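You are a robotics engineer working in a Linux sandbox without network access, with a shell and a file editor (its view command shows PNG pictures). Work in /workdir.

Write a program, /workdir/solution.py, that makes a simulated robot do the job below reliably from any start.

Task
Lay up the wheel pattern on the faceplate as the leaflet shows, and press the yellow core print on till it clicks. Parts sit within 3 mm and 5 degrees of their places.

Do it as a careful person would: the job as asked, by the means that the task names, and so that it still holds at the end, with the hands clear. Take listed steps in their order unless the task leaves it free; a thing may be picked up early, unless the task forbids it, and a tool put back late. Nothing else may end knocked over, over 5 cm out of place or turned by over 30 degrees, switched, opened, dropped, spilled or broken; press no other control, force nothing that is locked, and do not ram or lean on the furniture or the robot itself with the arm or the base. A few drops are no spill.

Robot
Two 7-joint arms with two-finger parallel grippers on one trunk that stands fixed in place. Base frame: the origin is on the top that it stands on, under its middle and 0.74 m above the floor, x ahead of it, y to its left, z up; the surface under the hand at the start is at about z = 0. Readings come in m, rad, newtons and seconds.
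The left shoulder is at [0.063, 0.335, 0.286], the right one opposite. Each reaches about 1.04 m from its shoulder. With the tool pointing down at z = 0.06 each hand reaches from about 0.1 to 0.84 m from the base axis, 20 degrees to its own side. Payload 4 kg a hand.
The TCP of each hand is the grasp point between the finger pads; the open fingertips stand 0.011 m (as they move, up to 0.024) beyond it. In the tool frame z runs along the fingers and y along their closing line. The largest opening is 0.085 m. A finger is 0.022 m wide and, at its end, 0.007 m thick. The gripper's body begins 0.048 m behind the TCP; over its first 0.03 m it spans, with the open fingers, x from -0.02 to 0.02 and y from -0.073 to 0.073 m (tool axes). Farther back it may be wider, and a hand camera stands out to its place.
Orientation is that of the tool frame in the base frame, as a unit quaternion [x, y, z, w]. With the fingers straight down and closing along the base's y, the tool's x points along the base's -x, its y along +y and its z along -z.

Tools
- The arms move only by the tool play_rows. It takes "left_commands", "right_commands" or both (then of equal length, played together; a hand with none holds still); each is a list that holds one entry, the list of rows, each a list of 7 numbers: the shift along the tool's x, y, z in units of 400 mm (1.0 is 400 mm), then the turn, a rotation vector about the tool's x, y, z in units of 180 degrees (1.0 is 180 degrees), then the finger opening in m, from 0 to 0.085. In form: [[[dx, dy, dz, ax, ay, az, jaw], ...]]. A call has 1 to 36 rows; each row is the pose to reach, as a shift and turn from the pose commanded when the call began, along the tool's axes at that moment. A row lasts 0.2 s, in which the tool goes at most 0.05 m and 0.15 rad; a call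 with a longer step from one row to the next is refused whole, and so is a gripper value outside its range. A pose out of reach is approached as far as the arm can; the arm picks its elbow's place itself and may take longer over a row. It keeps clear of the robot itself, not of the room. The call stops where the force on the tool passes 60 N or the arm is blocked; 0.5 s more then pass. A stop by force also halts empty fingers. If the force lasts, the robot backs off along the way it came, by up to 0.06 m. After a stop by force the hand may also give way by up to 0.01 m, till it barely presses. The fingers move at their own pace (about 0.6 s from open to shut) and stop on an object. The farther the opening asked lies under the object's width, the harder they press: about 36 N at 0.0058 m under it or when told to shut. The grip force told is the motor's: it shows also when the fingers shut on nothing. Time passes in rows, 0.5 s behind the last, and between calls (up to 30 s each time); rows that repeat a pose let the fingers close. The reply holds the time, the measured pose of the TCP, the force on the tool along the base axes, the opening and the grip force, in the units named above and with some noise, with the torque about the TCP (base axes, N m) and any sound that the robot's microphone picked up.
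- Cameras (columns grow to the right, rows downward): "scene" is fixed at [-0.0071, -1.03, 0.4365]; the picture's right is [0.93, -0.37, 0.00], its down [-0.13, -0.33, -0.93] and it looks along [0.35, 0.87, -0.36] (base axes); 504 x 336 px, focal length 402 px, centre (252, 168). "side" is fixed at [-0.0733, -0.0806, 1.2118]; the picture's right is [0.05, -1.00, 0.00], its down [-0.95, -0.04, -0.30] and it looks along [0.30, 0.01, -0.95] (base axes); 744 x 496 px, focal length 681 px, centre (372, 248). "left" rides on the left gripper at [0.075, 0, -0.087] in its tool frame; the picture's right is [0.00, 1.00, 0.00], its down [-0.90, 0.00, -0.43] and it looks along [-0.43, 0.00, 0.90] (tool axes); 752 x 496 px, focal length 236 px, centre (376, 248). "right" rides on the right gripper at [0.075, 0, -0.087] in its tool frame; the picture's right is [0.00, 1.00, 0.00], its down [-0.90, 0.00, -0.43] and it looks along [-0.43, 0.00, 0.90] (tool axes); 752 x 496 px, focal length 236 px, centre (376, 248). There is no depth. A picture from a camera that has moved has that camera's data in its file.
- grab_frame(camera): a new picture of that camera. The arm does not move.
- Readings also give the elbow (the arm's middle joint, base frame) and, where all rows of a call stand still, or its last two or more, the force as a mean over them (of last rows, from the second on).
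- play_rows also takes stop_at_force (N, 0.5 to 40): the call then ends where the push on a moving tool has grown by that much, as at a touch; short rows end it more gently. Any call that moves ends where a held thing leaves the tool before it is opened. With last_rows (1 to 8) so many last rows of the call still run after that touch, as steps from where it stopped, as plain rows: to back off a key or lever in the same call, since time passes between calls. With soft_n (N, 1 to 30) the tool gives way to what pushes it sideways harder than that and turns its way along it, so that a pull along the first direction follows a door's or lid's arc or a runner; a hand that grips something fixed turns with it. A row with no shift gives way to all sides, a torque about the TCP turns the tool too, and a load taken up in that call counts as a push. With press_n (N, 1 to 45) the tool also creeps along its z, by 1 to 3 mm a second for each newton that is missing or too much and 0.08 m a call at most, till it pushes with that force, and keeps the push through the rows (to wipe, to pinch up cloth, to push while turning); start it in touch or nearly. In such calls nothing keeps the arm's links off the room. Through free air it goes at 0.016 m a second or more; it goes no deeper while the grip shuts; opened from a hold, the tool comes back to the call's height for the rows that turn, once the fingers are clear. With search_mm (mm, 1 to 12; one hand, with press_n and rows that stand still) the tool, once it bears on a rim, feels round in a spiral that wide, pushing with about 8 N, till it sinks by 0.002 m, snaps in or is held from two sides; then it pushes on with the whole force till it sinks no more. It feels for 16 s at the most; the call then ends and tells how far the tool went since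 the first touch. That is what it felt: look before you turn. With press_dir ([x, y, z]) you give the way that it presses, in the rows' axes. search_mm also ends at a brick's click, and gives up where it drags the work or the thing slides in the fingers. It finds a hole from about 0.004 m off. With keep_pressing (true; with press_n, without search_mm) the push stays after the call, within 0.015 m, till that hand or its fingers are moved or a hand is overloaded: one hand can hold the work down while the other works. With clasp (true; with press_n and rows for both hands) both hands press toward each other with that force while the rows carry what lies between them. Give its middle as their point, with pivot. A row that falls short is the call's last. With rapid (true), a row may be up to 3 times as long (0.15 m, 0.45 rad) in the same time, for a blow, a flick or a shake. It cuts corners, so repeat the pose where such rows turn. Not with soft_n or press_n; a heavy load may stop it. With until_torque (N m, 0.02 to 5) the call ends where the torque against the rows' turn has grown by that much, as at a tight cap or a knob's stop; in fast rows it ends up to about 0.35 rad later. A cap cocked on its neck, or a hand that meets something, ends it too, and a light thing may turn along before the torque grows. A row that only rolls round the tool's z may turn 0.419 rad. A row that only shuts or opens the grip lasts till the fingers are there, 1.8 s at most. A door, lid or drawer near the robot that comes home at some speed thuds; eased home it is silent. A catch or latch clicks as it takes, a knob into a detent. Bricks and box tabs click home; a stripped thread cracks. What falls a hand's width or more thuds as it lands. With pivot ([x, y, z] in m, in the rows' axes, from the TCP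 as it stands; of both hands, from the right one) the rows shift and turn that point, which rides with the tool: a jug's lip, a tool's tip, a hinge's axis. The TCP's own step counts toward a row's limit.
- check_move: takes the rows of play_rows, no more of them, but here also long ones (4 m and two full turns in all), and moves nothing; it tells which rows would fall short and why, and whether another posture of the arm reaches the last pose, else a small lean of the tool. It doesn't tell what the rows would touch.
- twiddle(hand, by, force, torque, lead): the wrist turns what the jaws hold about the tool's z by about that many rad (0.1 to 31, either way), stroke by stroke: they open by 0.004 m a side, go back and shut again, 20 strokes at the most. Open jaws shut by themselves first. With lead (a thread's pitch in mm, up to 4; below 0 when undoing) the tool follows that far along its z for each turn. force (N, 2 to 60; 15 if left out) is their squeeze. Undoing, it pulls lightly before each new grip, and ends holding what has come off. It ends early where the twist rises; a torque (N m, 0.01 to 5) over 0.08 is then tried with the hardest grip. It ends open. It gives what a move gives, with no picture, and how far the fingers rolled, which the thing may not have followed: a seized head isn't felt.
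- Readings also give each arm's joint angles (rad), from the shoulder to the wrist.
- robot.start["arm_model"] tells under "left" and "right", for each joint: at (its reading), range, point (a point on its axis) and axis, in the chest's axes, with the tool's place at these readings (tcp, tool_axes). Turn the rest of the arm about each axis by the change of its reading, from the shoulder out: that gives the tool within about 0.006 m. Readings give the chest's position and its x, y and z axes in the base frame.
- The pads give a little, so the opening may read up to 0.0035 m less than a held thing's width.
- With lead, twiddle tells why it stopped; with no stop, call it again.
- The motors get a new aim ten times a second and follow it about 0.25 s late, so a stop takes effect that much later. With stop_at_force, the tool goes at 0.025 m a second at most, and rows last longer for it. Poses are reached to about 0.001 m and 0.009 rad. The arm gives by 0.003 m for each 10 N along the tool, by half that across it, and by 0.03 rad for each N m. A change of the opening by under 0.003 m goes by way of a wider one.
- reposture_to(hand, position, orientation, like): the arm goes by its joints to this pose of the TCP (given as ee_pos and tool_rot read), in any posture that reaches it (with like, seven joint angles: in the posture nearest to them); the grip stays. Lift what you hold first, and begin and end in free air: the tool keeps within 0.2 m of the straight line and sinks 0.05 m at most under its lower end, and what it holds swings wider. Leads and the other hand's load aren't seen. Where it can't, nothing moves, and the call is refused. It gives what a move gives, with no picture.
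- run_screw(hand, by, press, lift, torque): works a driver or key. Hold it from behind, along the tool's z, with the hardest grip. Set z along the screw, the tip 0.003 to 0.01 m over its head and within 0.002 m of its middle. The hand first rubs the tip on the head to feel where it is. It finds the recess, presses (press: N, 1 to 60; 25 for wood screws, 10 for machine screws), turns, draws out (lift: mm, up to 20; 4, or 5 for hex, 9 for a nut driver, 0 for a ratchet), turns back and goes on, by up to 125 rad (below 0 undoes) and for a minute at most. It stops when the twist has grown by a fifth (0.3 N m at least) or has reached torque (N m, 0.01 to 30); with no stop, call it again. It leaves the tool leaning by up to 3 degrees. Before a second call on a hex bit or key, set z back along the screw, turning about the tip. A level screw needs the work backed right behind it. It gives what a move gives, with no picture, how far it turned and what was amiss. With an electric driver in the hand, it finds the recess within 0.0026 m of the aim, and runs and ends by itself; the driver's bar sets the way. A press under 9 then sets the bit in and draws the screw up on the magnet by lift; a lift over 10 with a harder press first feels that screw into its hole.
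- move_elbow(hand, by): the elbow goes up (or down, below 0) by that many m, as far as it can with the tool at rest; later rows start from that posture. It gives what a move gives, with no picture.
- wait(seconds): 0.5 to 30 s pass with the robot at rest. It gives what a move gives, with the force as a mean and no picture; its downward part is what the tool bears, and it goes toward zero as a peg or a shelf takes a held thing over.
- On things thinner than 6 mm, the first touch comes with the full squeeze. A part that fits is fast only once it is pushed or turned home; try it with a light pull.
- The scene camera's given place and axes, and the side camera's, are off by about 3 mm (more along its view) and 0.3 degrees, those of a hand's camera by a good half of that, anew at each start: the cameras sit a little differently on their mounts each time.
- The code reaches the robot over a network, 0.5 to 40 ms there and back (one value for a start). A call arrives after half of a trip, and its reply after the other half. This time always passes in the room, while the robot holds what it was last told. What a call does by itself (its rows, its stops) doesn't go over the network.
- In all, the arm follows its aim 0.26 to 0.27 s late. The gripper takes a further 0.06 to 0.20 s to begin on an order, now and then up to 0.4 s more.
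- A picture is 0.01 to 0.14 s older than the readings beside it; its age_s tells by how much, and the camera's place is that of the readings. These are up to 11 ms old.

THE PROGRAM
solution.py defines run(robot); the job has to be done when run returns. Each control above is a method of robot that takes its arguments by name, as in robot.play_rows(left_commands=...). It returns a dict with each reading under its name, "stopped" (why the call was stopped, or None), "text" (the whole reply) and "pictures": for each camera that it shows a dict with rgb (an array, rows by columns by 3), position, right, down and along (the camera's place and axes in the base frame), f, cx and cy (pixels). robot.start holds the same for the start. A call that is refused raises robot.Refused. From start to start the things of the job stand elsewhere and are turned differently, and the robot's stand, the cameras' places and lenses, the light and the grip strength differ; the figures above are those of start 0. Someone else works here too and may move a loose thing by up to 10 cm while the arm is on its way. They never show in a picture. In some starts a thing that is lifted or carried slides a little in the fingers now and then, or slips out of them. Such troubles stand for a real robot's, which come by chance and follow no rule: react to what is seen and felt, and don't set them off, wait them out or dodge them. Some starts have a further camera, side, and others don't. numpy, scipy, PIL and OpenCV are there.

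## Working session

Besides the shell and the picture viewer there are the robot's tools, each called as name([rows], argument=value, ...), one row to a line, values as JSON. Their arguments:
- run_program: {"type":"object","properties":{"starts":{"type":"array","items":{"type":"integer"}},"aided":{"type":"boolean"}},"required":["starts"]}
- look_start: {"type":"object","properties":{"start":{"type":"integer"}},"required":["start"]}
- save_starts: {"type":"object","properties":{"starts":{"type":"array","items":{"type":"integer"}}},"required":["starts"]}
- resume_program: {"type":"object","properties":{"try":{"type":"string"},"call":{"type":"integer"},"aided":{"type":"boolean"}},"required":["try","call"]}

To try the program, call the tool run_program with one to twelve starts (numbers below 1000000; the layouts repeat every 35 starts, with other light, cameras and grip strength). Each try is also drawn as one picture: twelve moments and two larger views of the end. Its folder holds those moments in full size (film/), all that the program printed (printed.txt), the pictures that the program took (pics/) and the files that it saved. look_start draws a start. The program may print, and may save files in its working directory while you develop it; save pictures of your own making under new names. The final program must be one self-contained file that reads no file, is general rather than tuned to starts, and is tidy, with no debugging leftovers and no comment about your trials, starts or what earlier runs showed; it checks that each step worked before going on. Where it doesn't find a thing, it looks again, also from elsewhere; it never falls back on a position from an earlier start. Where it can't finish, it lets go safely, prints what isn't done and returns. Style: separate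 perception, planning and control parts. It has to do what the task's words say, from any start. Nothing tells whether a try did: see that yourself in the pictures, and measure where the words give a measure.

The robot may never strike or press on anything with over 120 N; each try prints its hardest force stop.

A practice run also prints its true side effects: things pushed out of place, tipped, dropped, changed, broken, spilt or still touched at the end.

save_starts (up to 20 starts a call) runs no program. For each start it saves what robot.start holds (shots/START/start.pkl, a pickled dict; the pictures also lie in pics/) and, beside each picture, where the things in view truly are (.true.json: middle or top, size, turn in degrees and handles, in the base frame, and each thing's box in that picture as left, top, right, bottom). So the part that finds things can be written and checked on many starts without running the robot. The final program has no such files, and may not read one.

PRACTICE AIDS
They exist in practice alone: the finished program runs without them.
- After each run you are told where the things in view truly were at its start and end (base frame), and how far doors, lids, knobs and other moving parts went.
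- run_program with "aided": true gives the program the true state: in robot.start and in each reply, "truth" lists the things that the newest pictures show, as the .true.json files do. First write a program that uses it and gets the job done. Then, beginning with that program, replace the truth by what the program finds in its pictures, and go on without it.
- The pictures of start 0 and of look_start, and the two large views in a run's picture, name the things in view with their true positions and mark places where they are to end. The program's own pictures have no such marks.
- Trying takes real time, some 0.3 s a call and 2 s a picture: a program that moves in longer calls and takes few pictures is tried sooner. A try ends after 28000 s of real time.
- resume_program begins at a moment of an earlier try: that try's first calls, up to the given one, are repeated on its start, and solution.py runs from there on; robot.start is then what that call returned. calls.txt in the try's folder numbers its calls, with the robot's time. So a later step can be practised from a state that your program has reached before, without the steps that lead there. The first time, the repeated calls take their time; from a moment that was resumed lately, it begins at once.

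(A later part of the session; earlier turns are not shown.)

```bash
cd /workdir; cat dev/src/1_base.py dev/src/4_control.py
```

```text
"""Lay up the wheel pattern on the faceplate and press the core print on.

The order is the leaflet's: low hub, four notched pine segments, spoke cross in their notches,
four mahogany segments with their joints over the spokes, tall hub, core print.

The file has five parts: dimensions, perception, planning, control and the job itself.
Lengths are in metres and angles in radians. A pose is a 4 x 4 matrix in the base frame.
"""
import functools
import itertools
from dataclasses import dataclass, field, replace

import cv2
import numpy as np
from scipy.ndimage import gaussian_filter1d, map_coordinates, maximum_filter1d
from scipy.spatial.transform import Rotation

# ======================================================================================
# Frames and dimensions
# ======================================================================================

PI = np.pi
UP = np.array([0.0, 0.0, 1.0])


def turn(vector):
    """Rotation matrix of a rotation vector."""
    return cv2.Rodrigues(np.asarray(vector, float))[0]


def turn_vector(rotation):
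    return Rotation.from_matrix(rotation).as_rotvec()


def frame(position=(0, 0, 0), rotation=np.eye(3)):
    pose = np.eye(4)
    pose[:3, :3], pose[:3, 3] = rotation, position
    return pose


def level_frame(x, y, z, yaw=0.0):
    return frame((x, y, z), turn((0, 0, yaw)))


def inverse(pose):
    return frame(-pose[:3, :3].T @ pose[:3, 3], pose[:3, :3].T)


def place(pose, points):
    """Points given in the pose's own frame, in its parent frame."""
    return np.asarray(points) @ pose[:3, :3].T + pose[:3, 3]


def nudged(pose, step):
    """The pose shifted by step[:3] and turned about its origin by step[3:], in the parent's axes."""
    return frame(pose[:3, 3] + step[:3], turn(step[3:]) @ pose[:3, :3])


def difference(pose, reference):
    """The step that nudges the reference onto the pose."""
    return np.r_[pose[:3, 3] - reference[:3, 3], turn_vector(pose[:3, :3] @ reference[:3, :3].T)]


def raised(pose, height):
    """A pose, or a stack of poses, moved straight up."""
    return pose + height * np.outer((0, 0, 1, 0), (0, 0, 0, 1))


def wrap(angle):
    return (angle + PI) % (2 * PI) - PI


def yaw_of(pose):
    return np.arctan2(pose[1, 0], pose[0, 0])


def tilt_of(pose):
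    return np.arccos(np.clip(pose[2, 2], -1, 1))


def norm(vectors):
    return np.sqrt(np.einsum("...i,...i", vectors, vectors))


def arc(radius, angles, centre=(0.0, 0.0)):
    return np.stack([np.cos(angles), np.sin(angles)], -1) * radius + centre


def at_height(points, z):
    return np.concatenate([points, np.broadcast_to(z, points.shape[:-1])[..., None]], -1)


def circle(radius, centre=(0.0, 0.0), count=96):
    return arc(radius, np.linspace(0, 2 * PI, count, endpoint=False), centre)


def along_outline(outline, spacing, corner_gap=0.0):
    """Evenly spaced points on an anticlockwise outline, with their outward normals."""
    closed = np.vstack([outline, outline[:1]])
    run = np.r_[0, np.cumsum(norm(np.diff(closed, axis=0)))]
    count = max(int(run[-1] / spacing), 14)
    stations = (np.arange(count) + 0.5) * run[-1] / count

    def at(distance):
        return np.column_stack([np.interp(distance % run[-1], run, axis) for axis in closed.T])

    gap = max(corner_gap, 1e-4)
    points, behind, ahead = at(stations), at(stations - gap), at(stations + gap)
    tangents = (ahead - behind) / norm(ahead - behind)[:, None]
    smooth = norm(ahead - behind) > 1.97 * gap if corner_gap else np.full(count, True)
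    return points[smooth], np.column_stack([tangents[:, 1], -tangents[:, 0]])[smooth]


def prism_distance(sideways, upward):
    """Signed distance to a prism, from the signed distances to its wall and to its caps."""
    return np.hypot(np.maximum(sideways, 0), np.maximum(upward, 0)) + np.minimum(np.maximum(sideways, upward), 0)


class Shape:
    """An upright part. Its frame lies in its underside; a round part may narrow toward its top."""

    CELL, EXTENT = 0.0005, 0.13

    def __init__(self, outline, height, holes=(), top_outline=None, radii=None):
        self.outline, self.height, self.holes, self.radii = outline, height, holes, radii
        self.reach = norm(outline).max()
        self.middle = np.r_[(outline.min(0) + outline.max(0)) / 2, height / 2]
        size = int(2 * self.EXTENT / self.CELL) + 1
        filled = np.zeros((size, size), np.uint8)
        cv2.fillPoly(filled, [np.int32(16 * (outline[:, ::-1] + self.EXTENT) / self.CELL)], 1, shift=4)
        self._wall_distance = self.CELL * (cv2.distanceTransform(1 - filled, cv2.DIST_L2, 5)
                                           - cv2.distanceTransform(filled, cv2.DIST_L2, 5))
        top_outline = outline if top_outline is None else top_outline
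        self.rims = self._rims(top_outline)
        self.corners = np.vstack([at_height(along_outline(outline, 0.007)[0], 0.0),
                                  at_height(along_outline(top_outline, 0.007)[0], height)])
        inner, normals = along_outline(top_outline, 0.006, 0.004)
        inner = inner - 0.004 * normals
        self.face = np.array([p for p in inner if all(norm(p - c) > r + 0.003 for c, r in holes)])

    def _rims(self, top_outline):
        """Points on the edges of both faces: place, wall normal, face normal (+-1), is a hole's."""
        rims = []
        for outline, z, face in ((top_outline, self.height, 1.0), (self.outline, 0.0, -1.0)):
            points, normals = along_outline(outline, 0.002 if self.radii else 0.003, 0.0015)
            rims.append((at_height(points, z), at_height(normals, 0.0), face, False))
            for centre, radius in self.holes:
                normals = circle(1.0, count=20)
                rims.append((at_height(centre + radius * normals, z), at_height(-normals, 0.0), face, True))
        return [np.concatenate([np.broadcast_to(rim[k], rim[0].shape if k < 2 else len(rim[0])) for rim in rims])
                for k in range(4)]

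    def wall_distance(self, points):
        """Signed distance to the outline, for points in the part's frame."""
        near = np.clip(points[..., :2], -self.EXTENT, self.EXTENT)
        cells = np.rint((near + self.EXTENT) / self.CELL).astype(int)
        return self._wall_distance[cells[..., 0], cells[..., 1]] + norm(points[..., :2] - near)

    def distance(self, points):
        sideways = self.wall_distance(points)
        if self.radii:
            sideways = sideways + (self.radii[0] - self.radii[1]) * np.clip(points[..., 2] / self.height, 0, 1)
        return prism_distance(sideways, np.abs(points[..., 2] - self.height / 2) - self.height / 2)


PLATE_RADIUS, PLATE_TOP = 0.1175, 0.028
PIN_CIRCLE, PIN_RADIUS, PIN_TOP = 0.086, 0.004, PLATE_TOP + 0.044
POST_RADIUS, POST_TOP = 0.006, PLATE_TOP + 0.062            # the centre pin
PINS = [(p, PIN_RADIUS, PIN_TOP) for p in arc(PIN_CIRCLE, PI / 8 + PI / 4 * np.arange(8))]
PINS.append((np.zeros(2), POST_RADIUS, POST_TOP))
RING_INNER, RING_OUTER, COURSE = 0.068, 0.104, 0.024
RING_CENTRE = np.array([-PIN_CIRCLE, 0.0])                  # in a segment's frame
LEAFLET_WIDTH, LEAFLET_HEIGHT, LEAFLET_RUN, LEAFLET_DEPTH = 0.42, 0.265, 0.155, 0.2
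PLANKS_HEIGHT = 0.055


def segment_shape(notched):
    """A quarter ring whose frame is at the middle of its centre line, x pointing outward."""
    outer_end, inner_end = PI / 4 - 0.0007 / RING_OUTER, PI / 4 - 0.0007 / RING_INNER
    outer = arc(RING_OUTER, np.linspace(-outer_end, outer_end, 60), RING_CENTRE)
    inner = arc(RING_INNER, np.linspace(inner_end, -inner_end, 60), RING_CENTRE)
    top = None
    if notched:
        half = 0.0097
        mouth = np.sqrt(RING_INNER ** 2 - half ** 2)
        notch = np.array([(mouth, half), (0.0803, half), (0.0803, -half), (mouth, -half)]) + RING_CENTRE
        top = np.vstack([outer, inner[inner[:, 1] > half], notch, inner[inner[:, 1] < -half]])
    holes = [(centre, 0.0046) for centre in arc(PIN_CIRCLE, np.array([-PI / 8, PI / 8]), RING_CENTRE)]
    return Shape(np.vstack([outer, inner]), COURSE, holes, top)


def cross_shape():
    arm = np.array([(0.0198, -0.0085), (0.079, -0.0085), (0.079, 0.0085), (0.0198, 0.0085)])
    outline = np.vstack([arm @ turn((0, 0, k * PI / 2))[:2, :2].T for k in range(4)])
    return Shape(outline, 0.012, [(np.zeros(2), 0.0066)])


def round_shape(foot_radius, top_radius, height, bore=None):
    holes = [(np.zeros(2), bore)] if bore else []
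    return Shape(circle(foot_radius), height, holes, circle(top_radius), (foot_radius, top_radius))


BENCH, GREY, PINE, MAHOGANY, RED, YELLOW, OTHER, UNSEEN = range(8)      # colour classes


@dataclass(eq=False)
class Kind:
    name: str
    shape: Shape
    colour: int
    count: int
    level: float            # height of its underside over the faceplate, when laid
    symmetry: float         # the turn that leaves it the same; 0 for a round part
    seat_angles: tuple = (0.0,)


LOW_HUB = Kind("low hub", round_shape(0.022, 0.022, 0.012, 0.0065), RED, 1, 0.0, 0.0)
PINE_SEGMENT = Kind("pine segment", segment_shape(True), PINE, 4, 0.0, 2 * PI, (0, PI / 2, PI, -PI / 2))
CROSS = Kind("spoke cross", cross_shape(), GREY, 1, 0.012, PI / 2)
MAHOGANY_SEGMENT = Kind("mahogany segment", segment_shape(False), MAHOGANY, 4, COURSE, 2 * PI,
                        (PI / 4, 3 * PI / 4, -3 * PI / 4, -PI / 4))
TALL_HUB = Kind("tall hub", round_shape(0.022, 0.022, 0.024, 0.0065), RED, 1, COURSE, 0.0)
CORE_PRINT = Kind("core print", round_shape(0.0155, 0.014, 0.028), YELLOW, 1, 2 * COURSE, 0.0)
LEAFLET_ORDER = (LOW_HUB, PINE_SEGMENT, CROSS, MAHOGANY_SEGMENT, TALL_HUB, CORE_PRINT)
SEGMENTS = (PINE_SEGMENT, MAHOGANY_SEGMENT)


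@dataclass(eq=False)
class Part:
    kind: Kind
    pose: np.ndarray
    doubt: float = 0.0      # how much of the bench one pixel covered when it was seen

    @property
    def middle(self):
        return place(self.pose, self.kind.shape.middle)

    def distance(self, points):
        return self.kind.shape.distance(place(inverse(self.pose), points))


FULL_OPENING = 0.085
FINGERS_DOWN = np.diag([1.0, -1.0, -1.0])                   # the tool's x along the base's x
CAMERA_MOUNT = frame((0.075, 0.0, -0.0872), turn((0, -np.radians(25.5), 0)) @ turn((0, 0, PI / 2)))


def fingertip_reach(opening):
    """How far the fingertips stand beyond the TCP."""
    return np.interp(opening, (0, 0.02, 0.036, 0.05, 0.065, 0.085), (0.0242, 0.0242, 0.023, 0.0211, 0.0177, 0.011))


def tool_pose(position, yaw, lean=(0.0, 0.0)):
    """Fingers down, the camera's side toward yaw, then leaned about the tool's own x and y."""
    return frame(position, turn((0, 0, yaw)) @ FINGERS_DOWN @ turn((lean[0], lean[1], 0)))


def yaw_and_lean(pose):
    """The inverse of tool_pose."""
    rotation = pose[:3, :3] @ FINGERS_DOWN
    yaw = np.arctan2(rotation[1, 0] - rotation[0, 1], rotation[0, 0] + rotation[1, 1])
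    return yaw, turn_vector(FINGERS_DOWN @ turn((0, 0, -yaw)) @ pose[:3, :3])[:2]


@dataclass
class Scene:
    """What is known about the bench."""
    shoulders: dict
    plate: np.ndarray = None
    leaflet: np.ndarray = None                      # at the middle of its lower edge, x pointing behind it
    wall: float = None                              # x of the bench's far edge
    planks: list = field(default_factory=list)      # (pose, half length, half width)
    loose: list = field(default_factory=list)
    laid: list = field(default_factory=list)

    def still_to_lay(self, kind):
        return kind.count - sum(part.kind is kind for part in self.laid)

    def plate_distance(self, points):
        x, y, _ = np.moveaxis(place(inverse(self.plate), points), -1, 0)
        radius, bearing, z = np.hypot(x, y), np.arctan2(y, x) % (PI / 4) - PI / 8, points[..., 2]
        to_pin = np.hypot(radius * np.cos(bearing) - PIN_CIRCLE, radius * np.sin(bearing))
        return np.minimum.reduce([prism_distance(radius - PLATE_RADIUS, z - PLATE_TOP),
                                  prism_distance(radius - POST_RADIUS, z - POST_TOP),
                                  prism_distance(to_pin - PIN_RADIUS, z - PIN_TOP)])

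    def leaflet_distance(self, points):
        x, y, z = np.moveaxis(place(inverse(self.leaflet), points), -1, 0)
        before_card = (z * LEAFLET_RUN - x * LEAFLET_HEIGHT) / np.hypot(LEAFLET_RUN, LEAFLET_HEIGHT)
        profile = np.maximum.reduce([before_card, z - LEAFLET_HEIGHT, x - LEAFLET_DEPTH]) - 0.004
        return prism_distance(profile, np.abs(y) - LEAFLET_WIDTH / 2 - 0.004)

    def robot_distance(self, points):
        """Distance to the camera mast with its foot and to the arms' columns."""
        x, y, z = np.moveaxis(points, -1, 0)
        nearest = np.minimum.reduce([
            prism_distance(np.hypot(x, y) - 0.05, z - 0.1),
            prism_distance(np.maximum(np.abs(x + 0.02) - 0.095, np.abs(y) - 0.028), z - 0.112),
            np.hypot(x + 0.27 * np.maximum(z - 0.1, 0), y) - 0.025])
        for shoulder in self.shoulders.values():
            radius = np.interp(z, (0.17, 0.24), (0.05, 0.072))
            nearest = np.minimum(nearest, norm(points[..., :2] - shoulder[:2]) - radius)
        return nearest

    def distance(self, points, ignore=()):
        """Distance from each point to the nearest thing on or behind the bench."""
        nearest = np.minimum.reduce([self.wall - points[..., 0], self.robot_distance(points),
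                                     self.leaflet_distance(points)])
        low = points[..., 2] < POST_TOP + 0.06
        points = points[low]
        if len(points):
            gaps = [self.plate_distance(points)]
            for pose, length, width in self.planks:
                x, y, z = place(inverse(pose), points).T
                gaps.append(prism_distance(np.maximum(np.abs(x) - length, np.abs(y) - width), z - PLANKS_HEIGHT))
            gaps = np.min(gaps, 0)
            for part in self.loose + self.laid:
                close = norm(points - part.middle) < part.kind.shape.reach + 0.06
                if part not in ignore and close.any():
                    gaps[close] = np.minimum(gaps[close], part.distance(points[close]))
            nearest[low] = np.minimum(nearest[low], gaps)
        return nearest


# ======================================================================================
# Control
# ======================================================================================

ROWS_PER_CALL = 36
ROW_SHIFT, ROW_TURN = 0.035, 0.13                           # the longest step in one row
SQUEEZE = 0.01                                              # how far under a part's width the fingers are asked


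def in_steps(start, poses, shift=ROW_SHIFT):
    """The way from start through the poses, cut into steps that fit a row."""
    steps = []
    for pose in poses:
        leg = difference(pose, start)
        count = int(np.ceil(max(norm(leg[:3]) / shift, norm(leg[3:]) / ROW_TURN) - 1e-4))
        steps += [nudged(start, leg * (k + 1) / count) for k in range(count)]
        start = pose
    return steps or [start]


class Slipped(Exception):
    """The part has left the fingers."""


class Hand:
    """One arm with its gripper and its camera.

    Rows count from the commanded pose, which the readings show only with the joints' rounding
    error. So the commanded pose, the aim, is reckoned along and drawn slowly toward the readings.
    """

    def __init__(self, robot, side):
        self.robot, self.side, self.eye = robot, side, Eye()
        self.reply = robot.start
        self.opening = FULL_OPENING
        self.load, self.load_width = None, None             # the held part, its pose in the tool frame
        self.clicked = False
        self._forget_aim()

    def reading(self, name):
        return np.asarray(self.reply[f"{self.side}_{name}"], float)

    @property
    def tool(self):
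        return frame(self.reading("ee_pos"), Rotation.from_quat(self.reading("tool_rot")).as_matrix())

    @property
    def width(self):
        return float(self.reading("width"))

    @property
    def shoulder(self):
        joints = self.robot.start["arm_model"][self.side]["point"]
        chest = frame(self.robot.start["chest position"], np.array(self.robot.start["chest axes"]).T)
        return place(chest, (joints[0][0], joints[0][1], joints[1][2]))

    def _forget_aim(self):
        self.aim, self.aim_doubt = self.tool, np.ones(6)

    def _settle_aim(self, goal):
        self.aim_doubt += np.repeat([0.02 + self.aim_doubt[3] * (norm(goal[:3, 3] - self.aim[:3, 3]) / 0.15) ** 2, 0.02], 3)
        self.aim = goal
        if norm(self.reading("wrist_force")) < 3:
            gain = self.aim_doubt / (self.aim_doubt + 1)
            self.aim = nudged(goal, gain * difference(self.tool, goal))
            self.aim_doubt *= 1 - gain

    def _commands(self, poses):
        rows, angles = [], np.zeros(3)
        for step in inverse(self.aim) @ np.array(poses):
            short = turn_vector(step[:3, :3])
            long = short * (1 - 2 * PI / max(norm(short), 1e-9))
            angles = long if norm(short) > 0.5 and norm(long - angles) < norm(short - angles) else short
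            rows.append([*step[:3, 3] / 0.4, *angles / PI, self.opening])
        return {f"{self.side}_commands": [np.round(rows, 6).tolist()]}

    def _play(self, poses, **options):
        self.reply = self.robot.play_rows(**self._commands(poses), **options)
        self.clicked |= "click" in self.reply["text"].lower()
        fell_short = any("out of reach" in key for key in self.reply)
        if self.reply["stopped"] or fell_short or "press_n" in options or "soft_n" in options:
            self._forget_aim()
        else:
            self._settle_aim(poses[-1])
        if self.load and self.width < self.load_width - 0.7 * SQUEEZE:
            self.load = None
            raise Slipped
        return not (self.reply["stopped"] or fell_short)

    def can_follow(self, poses):
        sample = [poses[k] for k in np.unique(np.linspace(0, len(poses) - 1, ROWS_PER_CALL).astype(int))]
        try:
            return "every row is in reach" in self.robot.check_move(**self._commands(sample))["text"]
        except self.robot.Refused:
            return False

    def move(self, poses, shift=ROW_SHIFT, **options):
        """Move through the poses. False if the arm was stopped or fell short."""
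        steps = in_steps(self.aim, poses, shift)
        steps.append(steps[-1])
        while steps:
            turns = [norm(difference(step, self.aim)[3:]) for step in steps[:ROWS_PER_CALL]]
            count = next((k for k, angle in enumerate(turns) if angle > 2.9), len(turns))
            if not self._play(steps[:count], **options):
                return False
            steps = steps[count:]
        return True

    def rise(self, height):
        return self.move([raised(self.aim, height)], 0.015)

    def set_opening(self, opening):
        self.opening = float(np.clip(opening, 0, FULL_OPENING))
        self._play([self.aim] * 3)

    def grip(self, kind, grip):
        """Shut the fingers on a part. False if they do not find its width."""
        self.set_opening(grip.width - SQUEEZE)
        if abs(self.width - grip.width) < 0.005:
            self.load, self.load_width = Part(kind, inverse(grip.tool)), self.width
        return self.load is not None

    def let_go(self, opening):
        self.load = None
        self.set_opening(opening)

    def wiggle(self, centre, force):
        """Press down lightly while circling and rocking about an upright axis through the centre."""
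        about = frame(centre)
        poses = [about @ level_frame(*arc(0.0009, 1.3 * phase), 0.0, 0.025 * np.sin(phase)) @ inverse(about) @ self.aim
                 for phase in np.arange(20) * PI / 5]
        self._play(poses + [self.aim] * 3, press_n=force, press_dir=(-self.aim[2, :3]).tolist())

    def stand_up(self):
        """Bring the arm into its plain posture, elbow up, with the tool where it is."""
        azimuth, _, twist = to_polar(self.tool, self.shoulder)[:3]
        sense = np.sign(self.robot.start["arm_model"][self.side]["axis"][0][2])
        plain = np.array([sense * azimuth, 0.3, 0.0, 1.6, 0.0, 1.25, sense * twist])
        if np.abs(self.reading("joint angles") - plain)[::2].max() > 0.5:
            try:
                self.reply = self.robot.reposture_to(hand=self.side, position=self.reading("ee_pos").tolist(),
                                                     orientation=self.reading("tool_rot").tolist(), like=plain.tolist())
            except self.robot.Refused:
                return
            self._forget_aim()

    def look(self):
        return View(self.robot.grab_frame(camera=self.side)["pictures"][self.side], self.eye, self.width)
```

```bash
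cd /workdir; cat dev/src/5_job.py
```

```text
# ======================================================================================
# The job
# ======================================================================================

PARKED = np.radians(60)                                     # the azimuth at which an idle arm waits
SURVEY = np.radians([60, 10, -40])
ON_SEAT = np.array([0.002, 0.002, 0.003, 0.04, 0.04, 0.04])


class Unfinished(Exception):
    """The job cannot go on."""


class Job:
    def __init__(self, robot):
        self.robot = robot
        self.hands = {side: Hand(robot, side) for side in SIDES}
        self.scene = Scene({side: hand.shoulder for side, hand in self.hands.items()})
        self.busy = None                                    # the hand that is not parked

    # ---- moving about

    def swing_to(self, hand, goal):
        """Move high over the bench, where nothing stands."""
        first, last = (to_polar(pose, hand.shoulder) for pose in (hand.aim, goal))
        return hand.move([from_polar(polar, hand.shoulder) for polar in np.linspace(first, last, 12)[1:]])

    def checked_route(self, hand, goal, body, then=(), **options):
        ways = itertools.islice(routes(self.scene, hand.side, hand.aim, goal, body, **options), 4)
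        return next((way for way in ways if hand.can_follow(way + list(then))), None)

    def travel(self, hand, goal):
        """Take the empty hand to a pose. False if there is no way or it was stopped."""
        way = self.checked_route(hand, goal, hand_body(max(hand.opening, round(hand.width, 2))))
        return way is not None and hand.move(way)

    def use(self, side):
        """Make room for a hand by parking the other one."""
        if self.busy and self.busy.side != side:
            self.park(self.busy)
        self.busy = self.hands[side]
        return self.busy

    def park(self, hand):
        twist = np.clip(to_polar(hand.aim, hand.shoulder)[2], -1.0, 1.0)
        goal = station(self.scene, hand.side, PARKED, twist)
        if not self.travel(hand, goal):
            hand.rise(max(goal[2, 3] - hand.aim[2, 3], 0))
            self.swing_to(hand, goal)
        hand.stand_up()
        self.busy = None

    def look_from(self, hand, poses):
        """A view from the first of these poses that the hand gets to."""
        return next((hand.look() for pose in poses[:4] if self.travel(hand, pose)), None)

    # ---- getting to know the bench

    def survey(self):
        for hand in self.hands.values():
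            self.swing_to(hand, station(self.scene, hand.side, PARKED, to_polar(hand.aim, hand.shoulder)[2]))
            hand.stand_up()
        views = []
        for twist in (0.0, 1.5, -1.5):
            for hand in self.hands.values():
                for outward in SURVEY[::-1]:
                    self.swing_to(hand, station(self.scene, hand.side, outward, twist))
                    views.append(hand.look())
            if find_fixtures(views, self.scene):
                break
        else:
            raise Unfinished("the faceplate or the leaflet is not to be seen")
        for side in self.hands:
            self.measure_plate(self.use(side))
        for view in views:
            update_loose_parts(view, self.scene)

    def measure_plate(self, hand):
        """Find the faceplate as this arm sees it, and calibrate the arm's camera on it."""
        views = []
        for twists in np.radians([(-80, -60), (10, -10), (80, 60), (130, 110), (-130, -110)]):
            views.append(self.look_from(hand, viewpoints(self.scene, hand.side, self.scene.plate[:3, 3], 0.21, twists)))
            views = [view for view in views if view]
            if len(views) >= 3 and calibrate(hand.eye, views, self.scene.plate) > 0.6:
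                self.scene.plate = hand.eye.plate
                return
        raise Unfinished("the faceplate's pins could not be measured")

    def look_at(self, point, distance=0.22):
        """Bring the loose parts around a point up to date."""
        for side in sorted(SIDES, key=lambda side: self.hands[side] is not self.busy):
            poses = viewpoints(self.scene, side, point, distance, np.radians([0, 45, -45, 90, -90]))
            view = poses and self.look_from(self.use(side), poses)
            if view:
                return update_loose_parts(view, self.scene)

    def search(self, kind):
        """Look about until every part of this kind is known."""
        def missing():
            return sum(part.kind is kind for part in self.scene.loose) < self.scene.still_to_lay(kind)

        for part in sorted(self.scene.loose, key=lambda part: -part.doubt):
            if missing() and part.kind is not kind and part.kind.colour == kind.colour:
                self.look_at(part.middle)
        for twist, side, outward in itertools.product((1.5, -1.5, 0.0), SIDES, SURVEY):
            if not missing():
                return
            view = self.look_from(self.use(side), [station(self.scene, side, outward, twist)])
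            if view:
                update_loose_parts(view, self.scene)

    # ---- one transfer

    def choose(self, kind):
        """The best transfer that the arms say they can do."""
        verdicts = {}

        def reachable(stance):
            if stance not in verdicts:
                hand = self.use(stance.side)
                verdicts[stance] = self.checked_route(hand, raised(stance.tool, 2 * HOVER), hand_body(stance.opening),
                                                      then=[stance.tool]) is not None
            return verdicts[stance]

        for chain in transfers(self.scene, kind, self.busy and self.busy.side):
            if all(verdicts.get(stance, True) for stance in chain) and all(map(reachable, chain[::-1])):
                return chain
            if len(verdicts) > 60:
                break
        return None

    def pick_up(self, hand, pick):
        """Grip the part after a last look at it, and lift it. False if it is not in the hand."""
        hand.set_opening(pick.opening)
        if not self.travel(hand, raised(pick.tool, HOVER)):
            return False
        view = hand.look()
        update_loose_parts(view, self.scene)
        part = next((part for part in self.scene.loose if part.kind is pick.part.kind
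                     and norm(part.middle - pick.part.middle) < 0.015), None)
        if part is None or part is pick.part:
            self.scene.loose = [other for other in self.scene.loose if other is not part]
            return False
        pose = min(same_poses(part.kind, part.pose), key=lambda pose: norm(difference(pose, pick.pose)[3:]))
        pick = replace(pick, part=part, pose=pose)
        if not workable(self.scene, [pick]):
            return False
        hand.move([raised(pick.tool, HOVER), raised(pick.tool, part.kind.shape.height + 0.008)], 0.015)
        if not (hand.move([pick.tool], 0.005, stop_at_force=8) and hand.grip(part.kind, pick.grip)):
            hand.set_opening(pick.opening)
        self.scene.loose.remove(part)
        hand.rise(HOVER)
        return hand.load is not None

    def carry(self, hand, pose):
        """Carry the held part to a pose and see how it sits in the fingers there. False if either fails."""
        body = body_holding(round(hand.load_width, 3), hand.load.kind, hand.load.pose)
        way = self.checked_route(hand, pose @ inverse(hand.load.pose), body, stay_low=True)
        if way is None or not hand.move(way, 0.03):
            return False
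        load = find_held_part(hand.look(), hand.load)
        hand.load = load or hand.load
        return load is not None

    def seat(self, hand, put):
        """Carry the held part to its seat and lower it onto the pins."""
        kind = put.part.kind
        target = hand.eye.plate @ inverse(self.scene.plate) @ put.pose
        over_pins = (PIN_TOP if kind in SEGMENTS else POST_TOP) - target[2, 3]
        for attempt in range(3):
            if not self.carry(hand, raised(target, over_pins + 0.025)):
                return False
            goal = target @ inverse(hand.load.pose)
            hand.move([raised(goal, over_pins + 0.025), raised(goal, over_pins + 0.005)], 0.01)
            hand.clicked = False
            hand.move([raised(goal, -0.012 if kind is CORE_PRINT else -0.003)], 0.005, stop_at_force=35 if kind is CORE_PRINT else 7)
            if 0.002 < hand.tool[2, 3] - goal[2, 3] < over_pins - 0.006:
                hand.wiggle(target[:3, 3], 5)
            if hand.tool[2, 3] - goal[2, 3] < 0.002:
                break
            hand.move([raised(goal, over_pins + 0.025)], 0.01)
        else:
            return False
        if kind in SEGMENTS:
            hand.move([frame(0.0015 * target[:3, 0]) @ raised(goal, hand.tool[2, 3] - goal[2, 3])])
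        hand.let_go(put.opening)
        hand.rise(over_pins + 0.015)
        view = hand.look()
        part, support = fit_part(view, Part(kind, target), ON_SEAT)
        self.scene.laid.append(Part(kind, put.pose))
        return True

    def set_down(self, hand, put):
        if not self.carry(hand, raised(put.pose, HOVER)):
            raise Unfinished("no way to put the part down")
        hand.move([raised(put.pose @ inverse(hand.load.pose), -0.003)], 0.005, stop_at_force=5)
        self.scene.loose.append(Part(put.part.kind, hand.tool @ hand.load.pose))
        hand.let_go(put.opening)
        hand.rise(HOVER)

    def lay(self, kind):
        for _ in range(4 * kind.count + 4):
            if not self.scene.still_to_lay(kind):
                return
            self.search(kind)
            chain = self.choose(kind)
            if chain is None:
                raise Unfinished(f"no grip reaches the {kind.name}")
            pick, put = chain[:2]
            hand = self.use(pick.side)
            try:
                if not self.pick_up(hand, pick):
                    continue
                if len(chain) > 2:
                    self.set_down(hand, put)
                elif not self.seat(hand, put):
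                    self.set_down(hand, pick)
            except Slipped:
                below = hand.tool[:3, 3] * (1, 1, 0)
                hand.look()
                hand.set_opening(pick.opening)
                hand.rise(HOVER)
                hand.look()
                self.look_at(below)
        raise Unfinished(f"the {kind.name} does not go on")

    def run(self):
        try:
            self.survey()
            for kind in LEAFLET_ORDER:
                self.lay(kind)
            self.park(self.busy)
        except Unfinished as trouble:
            print("Not done:", trouble)


def run(robot):
    Job(robot).run()
```

```bash
cd /workdir; cat dev/src/2_perception.py
```

```text
# ======================================================================================
# Perception
# ======================================================================================

WORK_AREA = np.array([(-0.12, -1.0), (0.9, 1.0)])           # the part of the bench plane that is searched


class Eye:
    """A hand camera: its mount, its colour cast, and where its own arm finds the faceplate."""

    def __init__(self):
        self.mount = CAMERA_MOUNT
        self.bench_tint = None
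        self.plate = None


class View:
    """A picture from a hand camera, with the tool's pose and the colour class of each pixel."""

    def __init__(self, picture, eye, opening):
        self.eye, self.focal = eye, picture["f"]
        self.centre = np.array([picture["cx"], picture["cy"]]) - 0.5
        self.rgb = np.asarray(picture["rgb"], np.float32)
        left, _, right = np.linalg.svd(np.column_stack([picture[axis] for axis in ("right", "down", "along")]))
        self.tool = frame(picture["position"], left @ right) @ inverse(CAMERA_MOUNT)
        self.gripper = self._gripper_mask(opening)
        logs = np.log(cv2.GaussianBlur(self.rgb, (0, 0), 0.8) + 4)
        self.brightness = logs.mean(2)
        tint = logs[..., :2] - logs[..., 1:]
        if eye.bench_tint is None:
            eye.bench_tint = self._bench_tint(tint)
        self.classes = self._classify(tint - eye.bench_tint)

    @property
    def camera(self):
        return self.tool @ self.eye.mount

    @property
    def position(self):
        return self.camera[:3, 3]

    def project(self, points):
        local = place(inverse(self.camera), points)
        return self.centre + self.focal * local[..., :2] / np.maximum(local[..., 2:], 1e-3)

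    def pixel_size(self, point):
        return norm(point - self.position) / self.focal

    def sample(self, image, pixels, outside):
        """The image's values at the nearest pixels."""
        u, v = np.moveaxis(np.rint(np.clip(pixels, -1, 9999)).astype(int), -1, 0)
        inside = (u >= 0) & (u < image.shape[1]) & (v >= 0) & (v < image.shape[0])
        return np.where(inside, image[np.where(inside, v, 0), np.where(inside, u, 0)], outside)

    def classes_at(self, points):
        return self.sample(self.classes, self.project(points), UNSEEN)

    def silhouette(self, hulls):
        """Mask of the pixels that the convex hulls of these point sets cover."""
        mask = np.zeros(self.rgb.shape[:2], np.uint8)
        for points in hulls:
            if (place(inverse(self.camera), points)[:, 2] > 0.005).all():
                pixels = np.clip(self.project(points), -20000, 20000)
                cv2.fillConvexPoly(mask, cv2.convexHull(np.int32(pixels)), 1)
        return mask

    def _gripper_mask(self, opening):
        half, tip = opening / 2, fingertip_reach(opening)
        finger = [(0.009, half, tip), (0.009, half + 0.007, tip), (0.011, half, tip - 0.04),
                  (0.009, half + 0.016, tip - 0.025)]
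        inner_link = [(0.018, half + 0.002, tip - 0.042), (0.018, half + 0.012, tip - 0.042), (0.018, 0.008, -0.09)]
        outer_link = [(0.009, half + 0.002, tip - 0.036), (0.009, half + 0.028, tip - 0.036),
                      (0.012, 0.05 + 0.22 * half, -0.048), (0.019, 0.068, -0.1), (0.019, 0.008, -0.09)]
        hulls = [[(sx * x, side * y, z) for x, y, z in corners for sx in (-1, 1)]
                 for corners in (finger, inner_link, outer_link) for side in (-1, 1)]
        hulls.append([(x, y, z) for x, z in ((-0.02, -0.048), (0.012, -0.048), (0.03, -0.09)) for y in (-0.03, 0.03)])
        margin = 19 if self.eye.mount is CAMERA_MOUNT else 7
        return cv2.dilate(self.silhouette([place(self.tool, hull) for hull in hulls]), np.ones((margin, margin)))

    def _bench_tint(self, tint):
        """The commonest tint in front of the robot is the bench top's."""
        spots = at_height(np.mgrid[0.1:0.6:0.005, -0.5:0.5:0.005].reshape(2, -1).T, 0.0)
        pixels = self.project(spots)
        pixels = pixels[self.sample(self.gripper, pixels, 1) == 0]
        tints = np.column_stack([self.sample(tint[..., k], pixels, 0) for k in (0, 1)])
        bluest = np.median(tints[tints.sum(1) < np.percentile(tints.sum(1), 40)], 0)
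        return np.median(tints[norm(tints - bluest) < 0.07], 0)

    def _classify(self, tint):
        red, yellow = tint[..., 0] - 0.19, tint[..., 1] - 0.11            # as against a neutral grey
        hue, strength = np.degrees(np.arctan2(yellow, red)), np.hypot(red, yellow)
        warm = (strength > 0.14) & (hue > -25) & (hue < 110)
        classes = np.select(
            [self.gripper > 0, warm & (hue < 13), warm & (hue < 42), warm & (yellow > 0.52) & (hue > 66), warm,
             norm(tint) < 0.105, strength <= 0.14],
            [UNSEEN, RED, MAHOGANY, YELLOW, PINE, BENCH, GREY], OTHER)
        return classes.astype(np.uint8)


class PlanMap:
    """A grid over the bench; rows run along x and columns along y."""

    def __init__(self, corners, cell):
        self.origin, self.cell = np.asarray(corners[0]), cell
        self.size = np.maximum(np.int32((corners[1] - self.origin) / cell), 1)

    def points(self, z):
        return at_height(self.spot(np.moveaxis(np.indices(self.size), 0, -1)), z)

    def spot(self, index):
        return self.origin + np.asarray(index) * self.cell

    def matches(self, seen, hit, anchors, stencils, yaws, judge):
        """Try stencils, sets of points in the sought thing's frame, at each anchor cell and yaw.

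        For each stencil, judge gets the share of hits among its seen points and the share that is seen.
        Returns rows of score, x, y and yaw: the best for each anchor, the highest score first.
        """
        border = int(max(norm(stencil).max() for stencil in stencils) / self.cell) + 2
        marks = np.pad(np.uint8(seen) + (hit & seen), border)
        strides, cells = np.array([marks.shape[1], 1]), np.argwhere(anchors)
        starts, scores = (cells + border) @ strides, []
        for yaw in yaws:
            shares = []
            for stencil in stencils:
                offsets = np.int32(np.rint(stencil @ turn((0, 0, -yaw))[:2, :2] / self.cell)) @ strides
                values = marks.take(offsets[:, None] + starts)
                count = (values > 0).sum(0)
                shares.append(((values > 1).sum(0) / np.maximum(count, 1), count / len(stencil)))
            scores.append(judge(*shares))
        rows = np.column_stack([np.max(scores, 0), self.spot(cells), np.asarray(yaws)[np.argmax(scores, 0)]])
        return rows[np.argsort(-rows[:, 0])]


# ---- fitting models to the edges in a picture

@dataclass
class Edges:
    """Model edge points matched to a picture: one linear equation for each."""
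    points: np.ndarray
    gradients: np.ndarray       # pixels across the edge for each metre that the point moves
    misses: np.ndarray          # pixels from the model's edge to the picture's
    expected: int               # how many edge points should have been visible

    def jacobian(self, pivot):
        return np.hstack([self.gradients, np.cross(self.points - pivot, self.gradients)])

    def weights(self, scale):
        return 1 / (1 + (self.misses / scale) ** 2)

    @property
    def support(self):
        """The share of the visible model edges that the picture confirms."""
        return np.sum(np.abs(self.misses) < 1.0) / max(self.expected, 12)


def match_edges(view, points, tangents, reach):
    """Seek the strongest colour step within reach pixels across each projected model edge."""
    pixels = view.project(points)
    across = (view.project(points + 1e-4 * tangents) - pixels)[:, ::-1] * (1, -1)
    across /= np.maximum(norm(across), 1e-9)[:, None]
    ends = pixels[:, None] + across[:, None] * np.array([-2.5, 0, 2.5])[:, None]
    free = (view.sample(view.gripper, ends, 1) == 0).all(1)
    points, pixels, across = points[free], pixels[free], across[free]
    offsets = np.arange(-reach - 1.5, reach + 1.6, 0.5)
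    u, v = np.moveaxis(pixels[:, None] + across[:, None] * offsets[:, None], -1, 0)
    profiles = np.stack([map_coordinates(view.rgb[..., k], (v, u), order=1, mode="nearest") for k in range(3)], -1)
    steps = 2 * norm(gaussian_filter1d(profiles, 1.3, axis=1, order=1, mode="nearest"))
    before, here, after = steps[:, 2:-4], steps[:, 3:-3], steps[:, 4:-2]
    offsets = offsets[3:-3]
    peaks = (here >= before) & (here > after) & (here > 3.5)
    merit = peaks * np.sqrt(here) * np.exp(-(offsets / (reach + 1.0)) ** 2)
    found = merit.max(1, initial=0) > 0
    pick = (np.flatnonzero(found), merit.argmax(1)[found])
    misses = offsets[pick[1]] + 0.25 * (before - after)[pick] / (before - 2 * here + after)[pick]
    points, across = points[found], across[found]
    gradients = np.column_stack([((view.project(points + 1e-4 * axis) - pixels[found]) * across).sum(1)
                                 for axis in np.eye(3)]) / 1e-4
    return Edges(points, gradients, misses, len(pixels))


def hidden(points, viewpoint, distance, depth=0.09):
    """Which points a solid, given by its distance function, hides from the viewpoint."""
    sight = (viewpoint - points) / norm(viewpoint - points)[:, None]
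    steps = np.arange(0.002, depth, 0.003)[:, None, None]
    return (distance(points + steps * sight) < -0.0008).any(0)


def flanks(viewpoint, centre, radii, heights):
    """Points and tangents on the two lines where an upright round thing meets the background."""
    offset = viewpoint[:2] - centre
    slope = (radii[-1] - radii[0]) / (heights[-1] - heights[0])
    cosine = (radii[0] + slope * (viewpoint[2] - heights[0])) / max(norm(offset), 1e-9)
    if abs(cosine) > 0.7:
        return np.empty((0, 3)), np.empty((0, 3))
    sides = arc(1.0, np.arctan2(offset[1], offset[0]) + np.arccos(cosine) * np.array([-1, 1]))
    points = at_height(centre + sides[:, None] * np.asarray(radii)[:, None], np.asarray(heights))
    return points.reshape(-1, 3), np.repeat(at_height(sides * slope, 1.0), len(heights), 0)


def part_edges(view, part, blockers=()):
    """The edges of a part that this view should show, as points and tangents in the base frame."""
    shape = part.kind.shape
    viewpoint = place(inverse(part.pose), view.position)
    points, normals, faces, of_hole = shape.rims
    face_seen = faces * (viewpoint[2] - points[:, 2]) > 0
    facing = ((viewpoint - points) * normals).sum(1)
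    wall_pixels = view.focal * shape.height * facing / norm(viewpoint - points) ** 2
    distinct = np.where(face_seen, (wall_pixels < 0.4) | (wall_pixels > 3), wall_pixels > 3)
    keep = np.where(of_hole, face_seen, distinct)
    points, tangents = points[keep], np.cross(normals[keep], UP)
    if shape.radii:
        shares = np.linspace(0.2, 0.8, int(shape.height / 0.004))
        extra = flanks(viewpoint, np.zeros(2), np.interp(shares, (0, 1), shape.radii), shares * shape.height)
        points, tangents = np.vstack([points, extra[0]]), np.vstack([tangents, extra[1]])
        keep = np.full(len(points), True)
    else:
        keep = ~hidden(points, viewpoint, shape.distance, 0.06)
    points, tangents = place(part.pose, points), tangents @ part.pose[:3, :3].T
    for distance in blockers:
        keep &= ~hidden(points, view.position, distance)
    return points[keep], tangents[keep]


ON_BENCH = np.array([0.02, 0.02, 1e-5, 1e-5, 1e-5, 0.3])    # how freely a fit may shift and turn a part


def fit_part(view, part, freedom=ON_BENCH, blockers=(), reaches=(5, 4, 3, 2, 2), axes=np.eye(3)):
    """Move a part's model onto its edges. Returns the fitted part and how well the picture supports it.

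    freedom holds the expected errors of the given pose, as shifts along and turns about the axes.
    """
    stiffness = np.kron(np.eye(2), axes) / freedom @ np.kron(np.eye(2), axes).T
    stiffness = stiffness.T @ stiffness
    fitted = Part(part.kind, part.pose, view.pixel_size(part.middle))
    for reach in reaches:
        edges = match_edges(view, *part_edges(view, fitted, blockers), reach)
        jacobian, step = edges.jacobian(fitted.pose[:3, 3]), np.zeros(6)
        for _ in range(4):
            weighted = jacobian.T / (1 + ((edges.misses - jacobian @ step) / (reach / 4)) ** 2)
            step = np.linalg.solve(weighted @ jacobian + stiffness,
                                   weighted @ edges.misses - stiffness @ difference(fitted.pose, part.pose))
        fitted.pose = nudged(fitted.pose, step)
    return fitted, match_edges(view, *part_edges(view, fitted, blockers), 2).support


def colour_share(view, part, blockers=()):
    """The share of the part's visible face that has its colour, and the share of the face that is visible."""
    shape = part.kind.shape
    from_above = place(inverse(part.pose), view.position)[2] > shape.height / 2
    points = place(part.pose, at_height(shape.face, shape.height * from_above))
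    classes = view.classes_at(points)
    seen = classes != UNSEEN
    for distance in blockers:
        seen &= ~hidden(points, view.position, distance)
    alike, same = has_colour(classes[seen], part.kind.colour), classes[seen] == part.kind.colour
    return min(alike.sum(), 2 * same.sum()) / max(seen.sum(), 1), seen.mean()


def has_colour(classes, colour):
    """Gloss and shade make a colour pass for its neighbour."""
    alike = {RED: MAHOGANY, MAHOGANY: RED, YELLOW: PINE, PINE: YELLOW}.get(colour, colour)
    return (classes == colour) | (classes == alike)


# ---- the faceplate, the leaflet and what else stands on the bench

def find_wall(grid, bench):
    """The x of the bench's far edge."""
    rows = np.flatnonzero(bench.sum(1) > 0.25 / grid.cell)
    return grid.spot((rows.max(), 0))[0] if len(rows) else None


def find_leaflet(grid, floor, wall):
    """The leaflet's lower edge: a straight border of its width between the bench and the grey card."""
    bench = (floor == BENCH).any(0)
    card = ~bench & (np.sum(floor == GREY, 0) > np.sum(np.isin(floor, (PINE, MAHOGANY, RED, YELLOW)), 0))
    anchors = card & (cv2.dilate(np.uint8(~card), np.ones((5, 5))) > 0)
    anchors &= np.abs(grid.points(0.0)[..., 0] - wall + LEAFLET_DEPTH + 0.1) < 0.2

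    def strips(xs, ys):
        return np.array(list(itertools.product(xs, np.r_[ys, -ys])))

    half, inward = LEAFLET_WIDTH / 2, np.array([0.003, 0.008, 0.016])
    along = np.arange(0.01, half, 0.014)
    rows = grid.matches(
        (floor != UNSEEN).any(0), card, anchors,
        [strips(inward, along), strips(-inward, along), strips(inward, half - inward), strips(inward, half + inward)],
        np.radians(np.arange(-25, 26, 1.5)),
        lambda on, front, ends, beyond: (on[0] - front[0]) * (1 + ends[0] - beyond[0]) / 2 * (on[1] > 0.7))
    return level_frame(*rows[0, 1:3], 0.0, rows[0, 3]) if len(rows) and rows[0, 0] > 0.5 else None


def find_plate(grid, views):
    """The faceplate: a grey disc of its size."""
    top = np.array([view.classes_at(grid.points(PLATE_TOP)) for view in views])
    grey = np.sum(top == GREY, 0) > 0.7 * np.sum(top != UNSEEN, 0)
    disc = np.vstack([circle(PLATE_RADIUS - depth, count=40) for depth in (0.003, 0.01, 0.05)])
    around = np.vstack([circle(PLATE_RADIUS + gap, count=40) for gap in (0.004, 0.012, 0.02)])
    rows = grid.matches((top != UNSEEN).any(0), grey, cv2.blur(np.float32(grey), (31, 31)) > 0.5, [disc, around], [0.0],
                        lambda on, off: (on[0] - off[0]) * (on[1] > 0.7))
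    return level_frame(*rows[0, 1:3], PLATE_TOP) if len(rows) and rows[0, 0] > 0.6 else None


def find_planks(grid, floor, scene):
    """The stack of spare planks: patches of mahogany too wide and long to be segments."""
    wood = ~(floor == BENCH).any(0) & np.isin(floor, (MAHOGANY, RED)).any(0)
    wood &= (scene.leaflet_distance(grid.points(0.0)) > 0) & (grid.points(0.0)[..., 0] < scene.wall)
    wood = cv2.morphologyEx(np.uint8(wood), cv2.MORPH_OPEN, cv2.getStructuringElement(cv2.MORPH_ELLIPSE, (15, 15)))
    planks = []
    for contour in cv2.findContours(wood, cv2.RETR_EXTERNAL, cv2.CHAIN_APPROX_NONE)[0]:
        centre, sides, angle = cv2.minAreaRect(np.ascontiguousarray(contour[:, 0, ::-1]))
        if max(sides) * grid.cell > 0.17:
            planks.append((level_frame(*grid.spot(centre), 0.0, np.radians(angle)),
                           *(np.array(sides) * grid.cell / 2 + 0.004)))
    return planks


def find_fixtures(views, scene):
    """Enter the bench's far edge, the leaflet, the faceplate and the planks. False if one is not seen."""
    grid = PlanMap(WORK_AREA, 0.004)
    floor = np.array([view.classes_at(grid.points(0.0)) for view in views])
    scene.wall = find_wall(grid, (floor == BENCH).any(0))
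    if scene.wall is None:
        return False
    scene.leaflet, scene.plate = find_leaflet(grid, floor, scene.wall), find_plate(grid, views)
    if scene.leaflet is None or scene.plate is None:
        return False
    scene.planks = find_planks(grid, floor, scene)
    return True


def plate_edges(view, plate, with_pins=True):
    viewpoint = place(inverse(plate), view.position)
    rim = circle(1.0, count=120)
    edges = [(at_height(rim * PLATE_RADIUS, 0.0), np.cross(at_height(rim, 0.0), UP))]
    for centre, radius, top in PINS if with_pins else ():
        heights = np.linspace(0.004, top - PLATE_TOP - 0.008, 9)
        edges.append(flanks(viewpoint, centre, np.full(9, radius - 0.0002), heights))
    points, tangents = (np.vstack(column) for column in zip(*edges))
    return place(plate, points), tangents @ plate[:3, :3].T


def calibrate(eye, views, plate):
    """Fit the faceplate's pose and the camera's mount to views from several sides. Returns the support."""
    free = [0, 1, 5]
    stiffness = np.diag(1 / np.array([0.05, 0.05, 0.5] + [0.002] * 3 + [0.003] * 3) ** 2) * 4

    def refine(plate, reach, with_pins):
        normal = stiffness.copy()
        pull = -stiffness @ np.r_[np.zeros(3), difference(eye.mount, CAMERA_MOUNT)]
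        for view in views:
            edges = match_edges(view, *plate_edges(view, plate, with_pins), reach)
            by_mount = -edges.jacobian(view.position) @ np.kron(np.eye(2), view.tool[:3, :3])
            jacobian = np.hstack([edges.jacobian(plate[:3, 3])[:, free], by_mount])
            weighted = jacobian.T * edges.weights(reach / 4)
            normal, pull = normal + weighted @ jacobian, pull + weighted @ edges.misses
        step = np.linalg.solve(normal, pull)
        eye.mount = nudged(eye.mount, step[3:])
        return nudged(plate, np.array([step[0], step[1], 0, 0, 0, step[2]]))

    def support(plate):
        return np.mean([match_edges(view, *plate_edges(view, plate), 2).support for view in views])

    for reach in (12, 9, 6, 4, 3):
        plate = refine(plate, reach, False)
    plate = max((level_frame(*plate[:3, 3], yaw) for yaw in np.radians(np.arange(-22, 23, 1.0))), key=support)
    for reach in (4, 3, 3, 2, 2, 2):
        plate = refine(plate, reach, True)
    eye.plate = plate
    return support(plate)


# ---- loose parts

def open_bench(view, scene):
    """The view's colour classes, with the faceplate, the leaflet and the robot marked as unseen."""
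    hulls = [at_height(circle(0.052, shoulder[:2], 16), np.array([0.0, 0.2] * 8))
             for shoulder in scene.shoulders.values()]
    hulls.append(at_height(circle(0.05, count=16), np.array([0.0, 0.1] * 8)))
    hulls.append(np.array(list(itertools.product((-0.115, 0.075), (-0.028, 0.028), (0.08, 0.112)))))
    hulls.append(place(scene.plate, at_height(circle(PLATE_RADIUS + 0.002), np.array([0.0, -0.016] * 48))))
    hulls += [place(scene.plate, at_height(circle(radius + 0.002, centre, 8), np.array([0.0, top - PLATE_TOP] * 4)))
              for centre, radius, top in PINS]
    hulls += [place(part.pose, part.kind.shape.corners) for part in scene.laid]
    hulls += [place(pose, list(itertools.product((-length, length), (-width, width), (0.0, 0.02))))
              for pose, length, width in scene.planks]
    half = LEAFLET_WIDTH / 2 + 0.005
    levels = np.linspace(0, LEAFLET_HEIGHT, 6)
    hulls += [place(scene.leaflet, [(z * LEAFLET_RUN / LEAFLET_HEIGHT - 0.005, y, z) for y in (-half, half) for z in zs])
              for zs in zip(levels, levels[1:])]
    return np.where(view.silhouette(hulls) > 0, UNSEEN, view.classes).astype(np.uint8)


def blockers_near(scene, part):
    """Distance functions of the things that may hide some of this part."""
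    near = [other.distance for other in scene.loose + scene.laid
            if other is not part and 0.02 < norm(other.middle - part.middle) < 0.2]
    return near + [scene.plate_distance] * bool(norm(part.middle - scene.plate[:3, 3]) < 0.3)


def confirmed(view, part, support, blockers=()):
    """Whether a fitted part is really there."""
    share, seen = colour_share(view, part, blockers)
    return support > 0.55 and share > 0.8 and seen > 0.45


def footprint_matches(view, classes, kind, area):
    """Poses at which a part of this kind, lying flat, explains the colours in an area of the bench."""
    shape = kind.shape
    grid = PlanMap(area, 0.0015 if shape.radii else 0.003)
    top, foot = (view.sample(classes, view.project(grid.points(z)), UNSEEN) for z in (shape.height, 0.0))
    hit = has_colour(top, kind.colour) & (has_colour(foot, kind.colour) | (foot == UNSEEN))
    if hit.sum() * grid.cell ** 2 < 0.35 * cv2.contourArea(np.float32(shape.outline)):
        return []
    border, normals = along_outline(shape.outline, 0.008 if shape.radii else 0.012)
    rows = grid.matches(top != UNSEEN, hit, cv2.blur(np.float32(hit), (int(0.024 / grid.cell) | 1,) * 2) > 0.45,
                        [border - 0.003 * normals, np.vstack([border + gap * normals for gap in (0.002, 0.006)])],
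                        np.arange(0, kind.symmetry, PI / 30) if kind.symmetry else [0.0],
                        lambda inside, around: (inside[0] - around[0]) * np.minimum(inside[1] / 0.7, 1))
    rows, poses = rows[rows[:, 0] > 0.5], []
    while len(rows):
        poses.append(level_frame(*rows[0, 1:3], 0.0, rows[0, 3]))
        rows = rows[Part(kind, poses[-1]).distance(at_height(rows[:, 1:3], shape.height / 2)) > 0.008]
    return poses


def colour_patches(view, classes, scene, colours):
    """Each colour with the bounding areas, on the bench plane, of its patches that could hold a part."""
    grid = PlanMap(np.clip(view.position[:2] + 1.7 * view.position[2] * np.array([[-1], [1]]), *WORK_AREA), 0.004)
    points = grid.points(0.012)
    near = (norm(points - view.position) < 1.9 * view.position[2]) & (points[..., 0] < scene.wall)
    plan = view.sample(classes, view.project(points), UNSEEN)
    for colour in colours:
        mask = cv2.morphologyEx(np.uint8(has_colour(plan, colour) & near), cv2.MORPH_OPEN, np.ones((2, 2)))
        count, labels, boxes, _ = cv2.connectedComponentsWithStats(mask)
        for label, (y, x, width, length, cells) in zip(range(1, count), boxes[1:]):
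            if np.sum(plan[labels == label] == colour) * grid.cell ** 2 > 0.0003 and cells * grid.cell ** 2 < 0.06:
                yield colour, np.array([grid.spot((x, y)) - 0.035, grid.spot((x + length, y + width)) + 0.035])


def find_flat_parts(view, scene):
    """The parts that lie flat on the bench in this view."""
    classes = open_bench(view, scene)
    kinds = [kind for kind in LEAFLET_ORDER if scene.still_to_lay(kind)]
    found = []
    for colour, area in colour_patches(view, classes, scene, {kind.colour for kind in kinds}):
        for kind in kinds:
            for pose in footprint_matches(view, classes, kind, area) if kind.colour == colour else ():
                blockers = blockers_near(scene, Part(kind, pose))
                part, support = fit_part(view, Part(kind, pose), blockers=blockers)
                if confirmed(view, part, support, blockers):
                    found.append((support, part))
    parts = []
    for _, part in sorted(found, key=lambda entry: -entry[0]):
        if not any(overlap(part, other) for other in parts):
            parts.append(part)
    return parts


def overlap(part, other):
    """Whether two parts would take up the same room."""
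    if norm(part.middle - other.middle) > part.kind.shape.reach + other.kind.shape.reach:
        return False
    return any(np.mean(b.distance(place(a.pose, at_height(a.kind.shape.face, a.kind.shape.height / 2))) < 0.002) > 0.15
               for a, b in ((part, other), (other, part)))


def update_loose_parts(view, scene):
    """Bring the list of loose parts up to date with what this view shows."""
    for part in list(scene.loose):
        share, seen = colour_share(view, part, blockers_near(scene, part))
        if seen > 0.5 and share < 0.4 and scene.leaflet_distance(np.linspace(part.middle, view.position, 30)).min() > 0:
            scene.loose.remove(part)
    for part in find_flat_parts(view, scene):
        rivals = [other for other in scene.loose if overlap(part, other)]
        if any(other.doubt < 0.8 * part.doubt and norm(other.middle - part.middle) < 0.012 for other in rivals):
            continue
        scene.loose = [other for other in scene.loose if other not in rivals] + [part]




# ---- the part in the hand

IN_HAND = np.array([0.004, 0.001, 0.004, 0.02, 0.1, 0.05])  # how a part may sit off its grip, in the tool's axes


def find_held_part(view, load):
    """The held part with its pose in the tool frame, sought around where it was last. None if it is not made out."""
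    best = (0.0, None)
    slides = sorted(itertools.product((0, -1, 1, -2, 2), (0, 1, -1, 2), (0, -1, 1, -2, 2)), key=lambda s: norm(np.array(s)))
    for along, down, pitch in slides:
        guess = view.tool @ nudged(load.pose, np.array([0.005 * along, 0, 0.004 * down, 0, 0.15 * pitch, 0]))
        part, support = fit_part(view, Part(load.kind, guess), IN_HAND, reaches=(6, 4, 3, 2, 2), axes=view.tool[:3, :3])
        if support > best[0] and colour_share(view, part)[0] > 0.7:
            best = (support, part)
        if best[0] > 0.9:
            break
    return Part(load.kind, inverse(view.tool) @ best[1].pose) if best[0] > 0.65 else None
```

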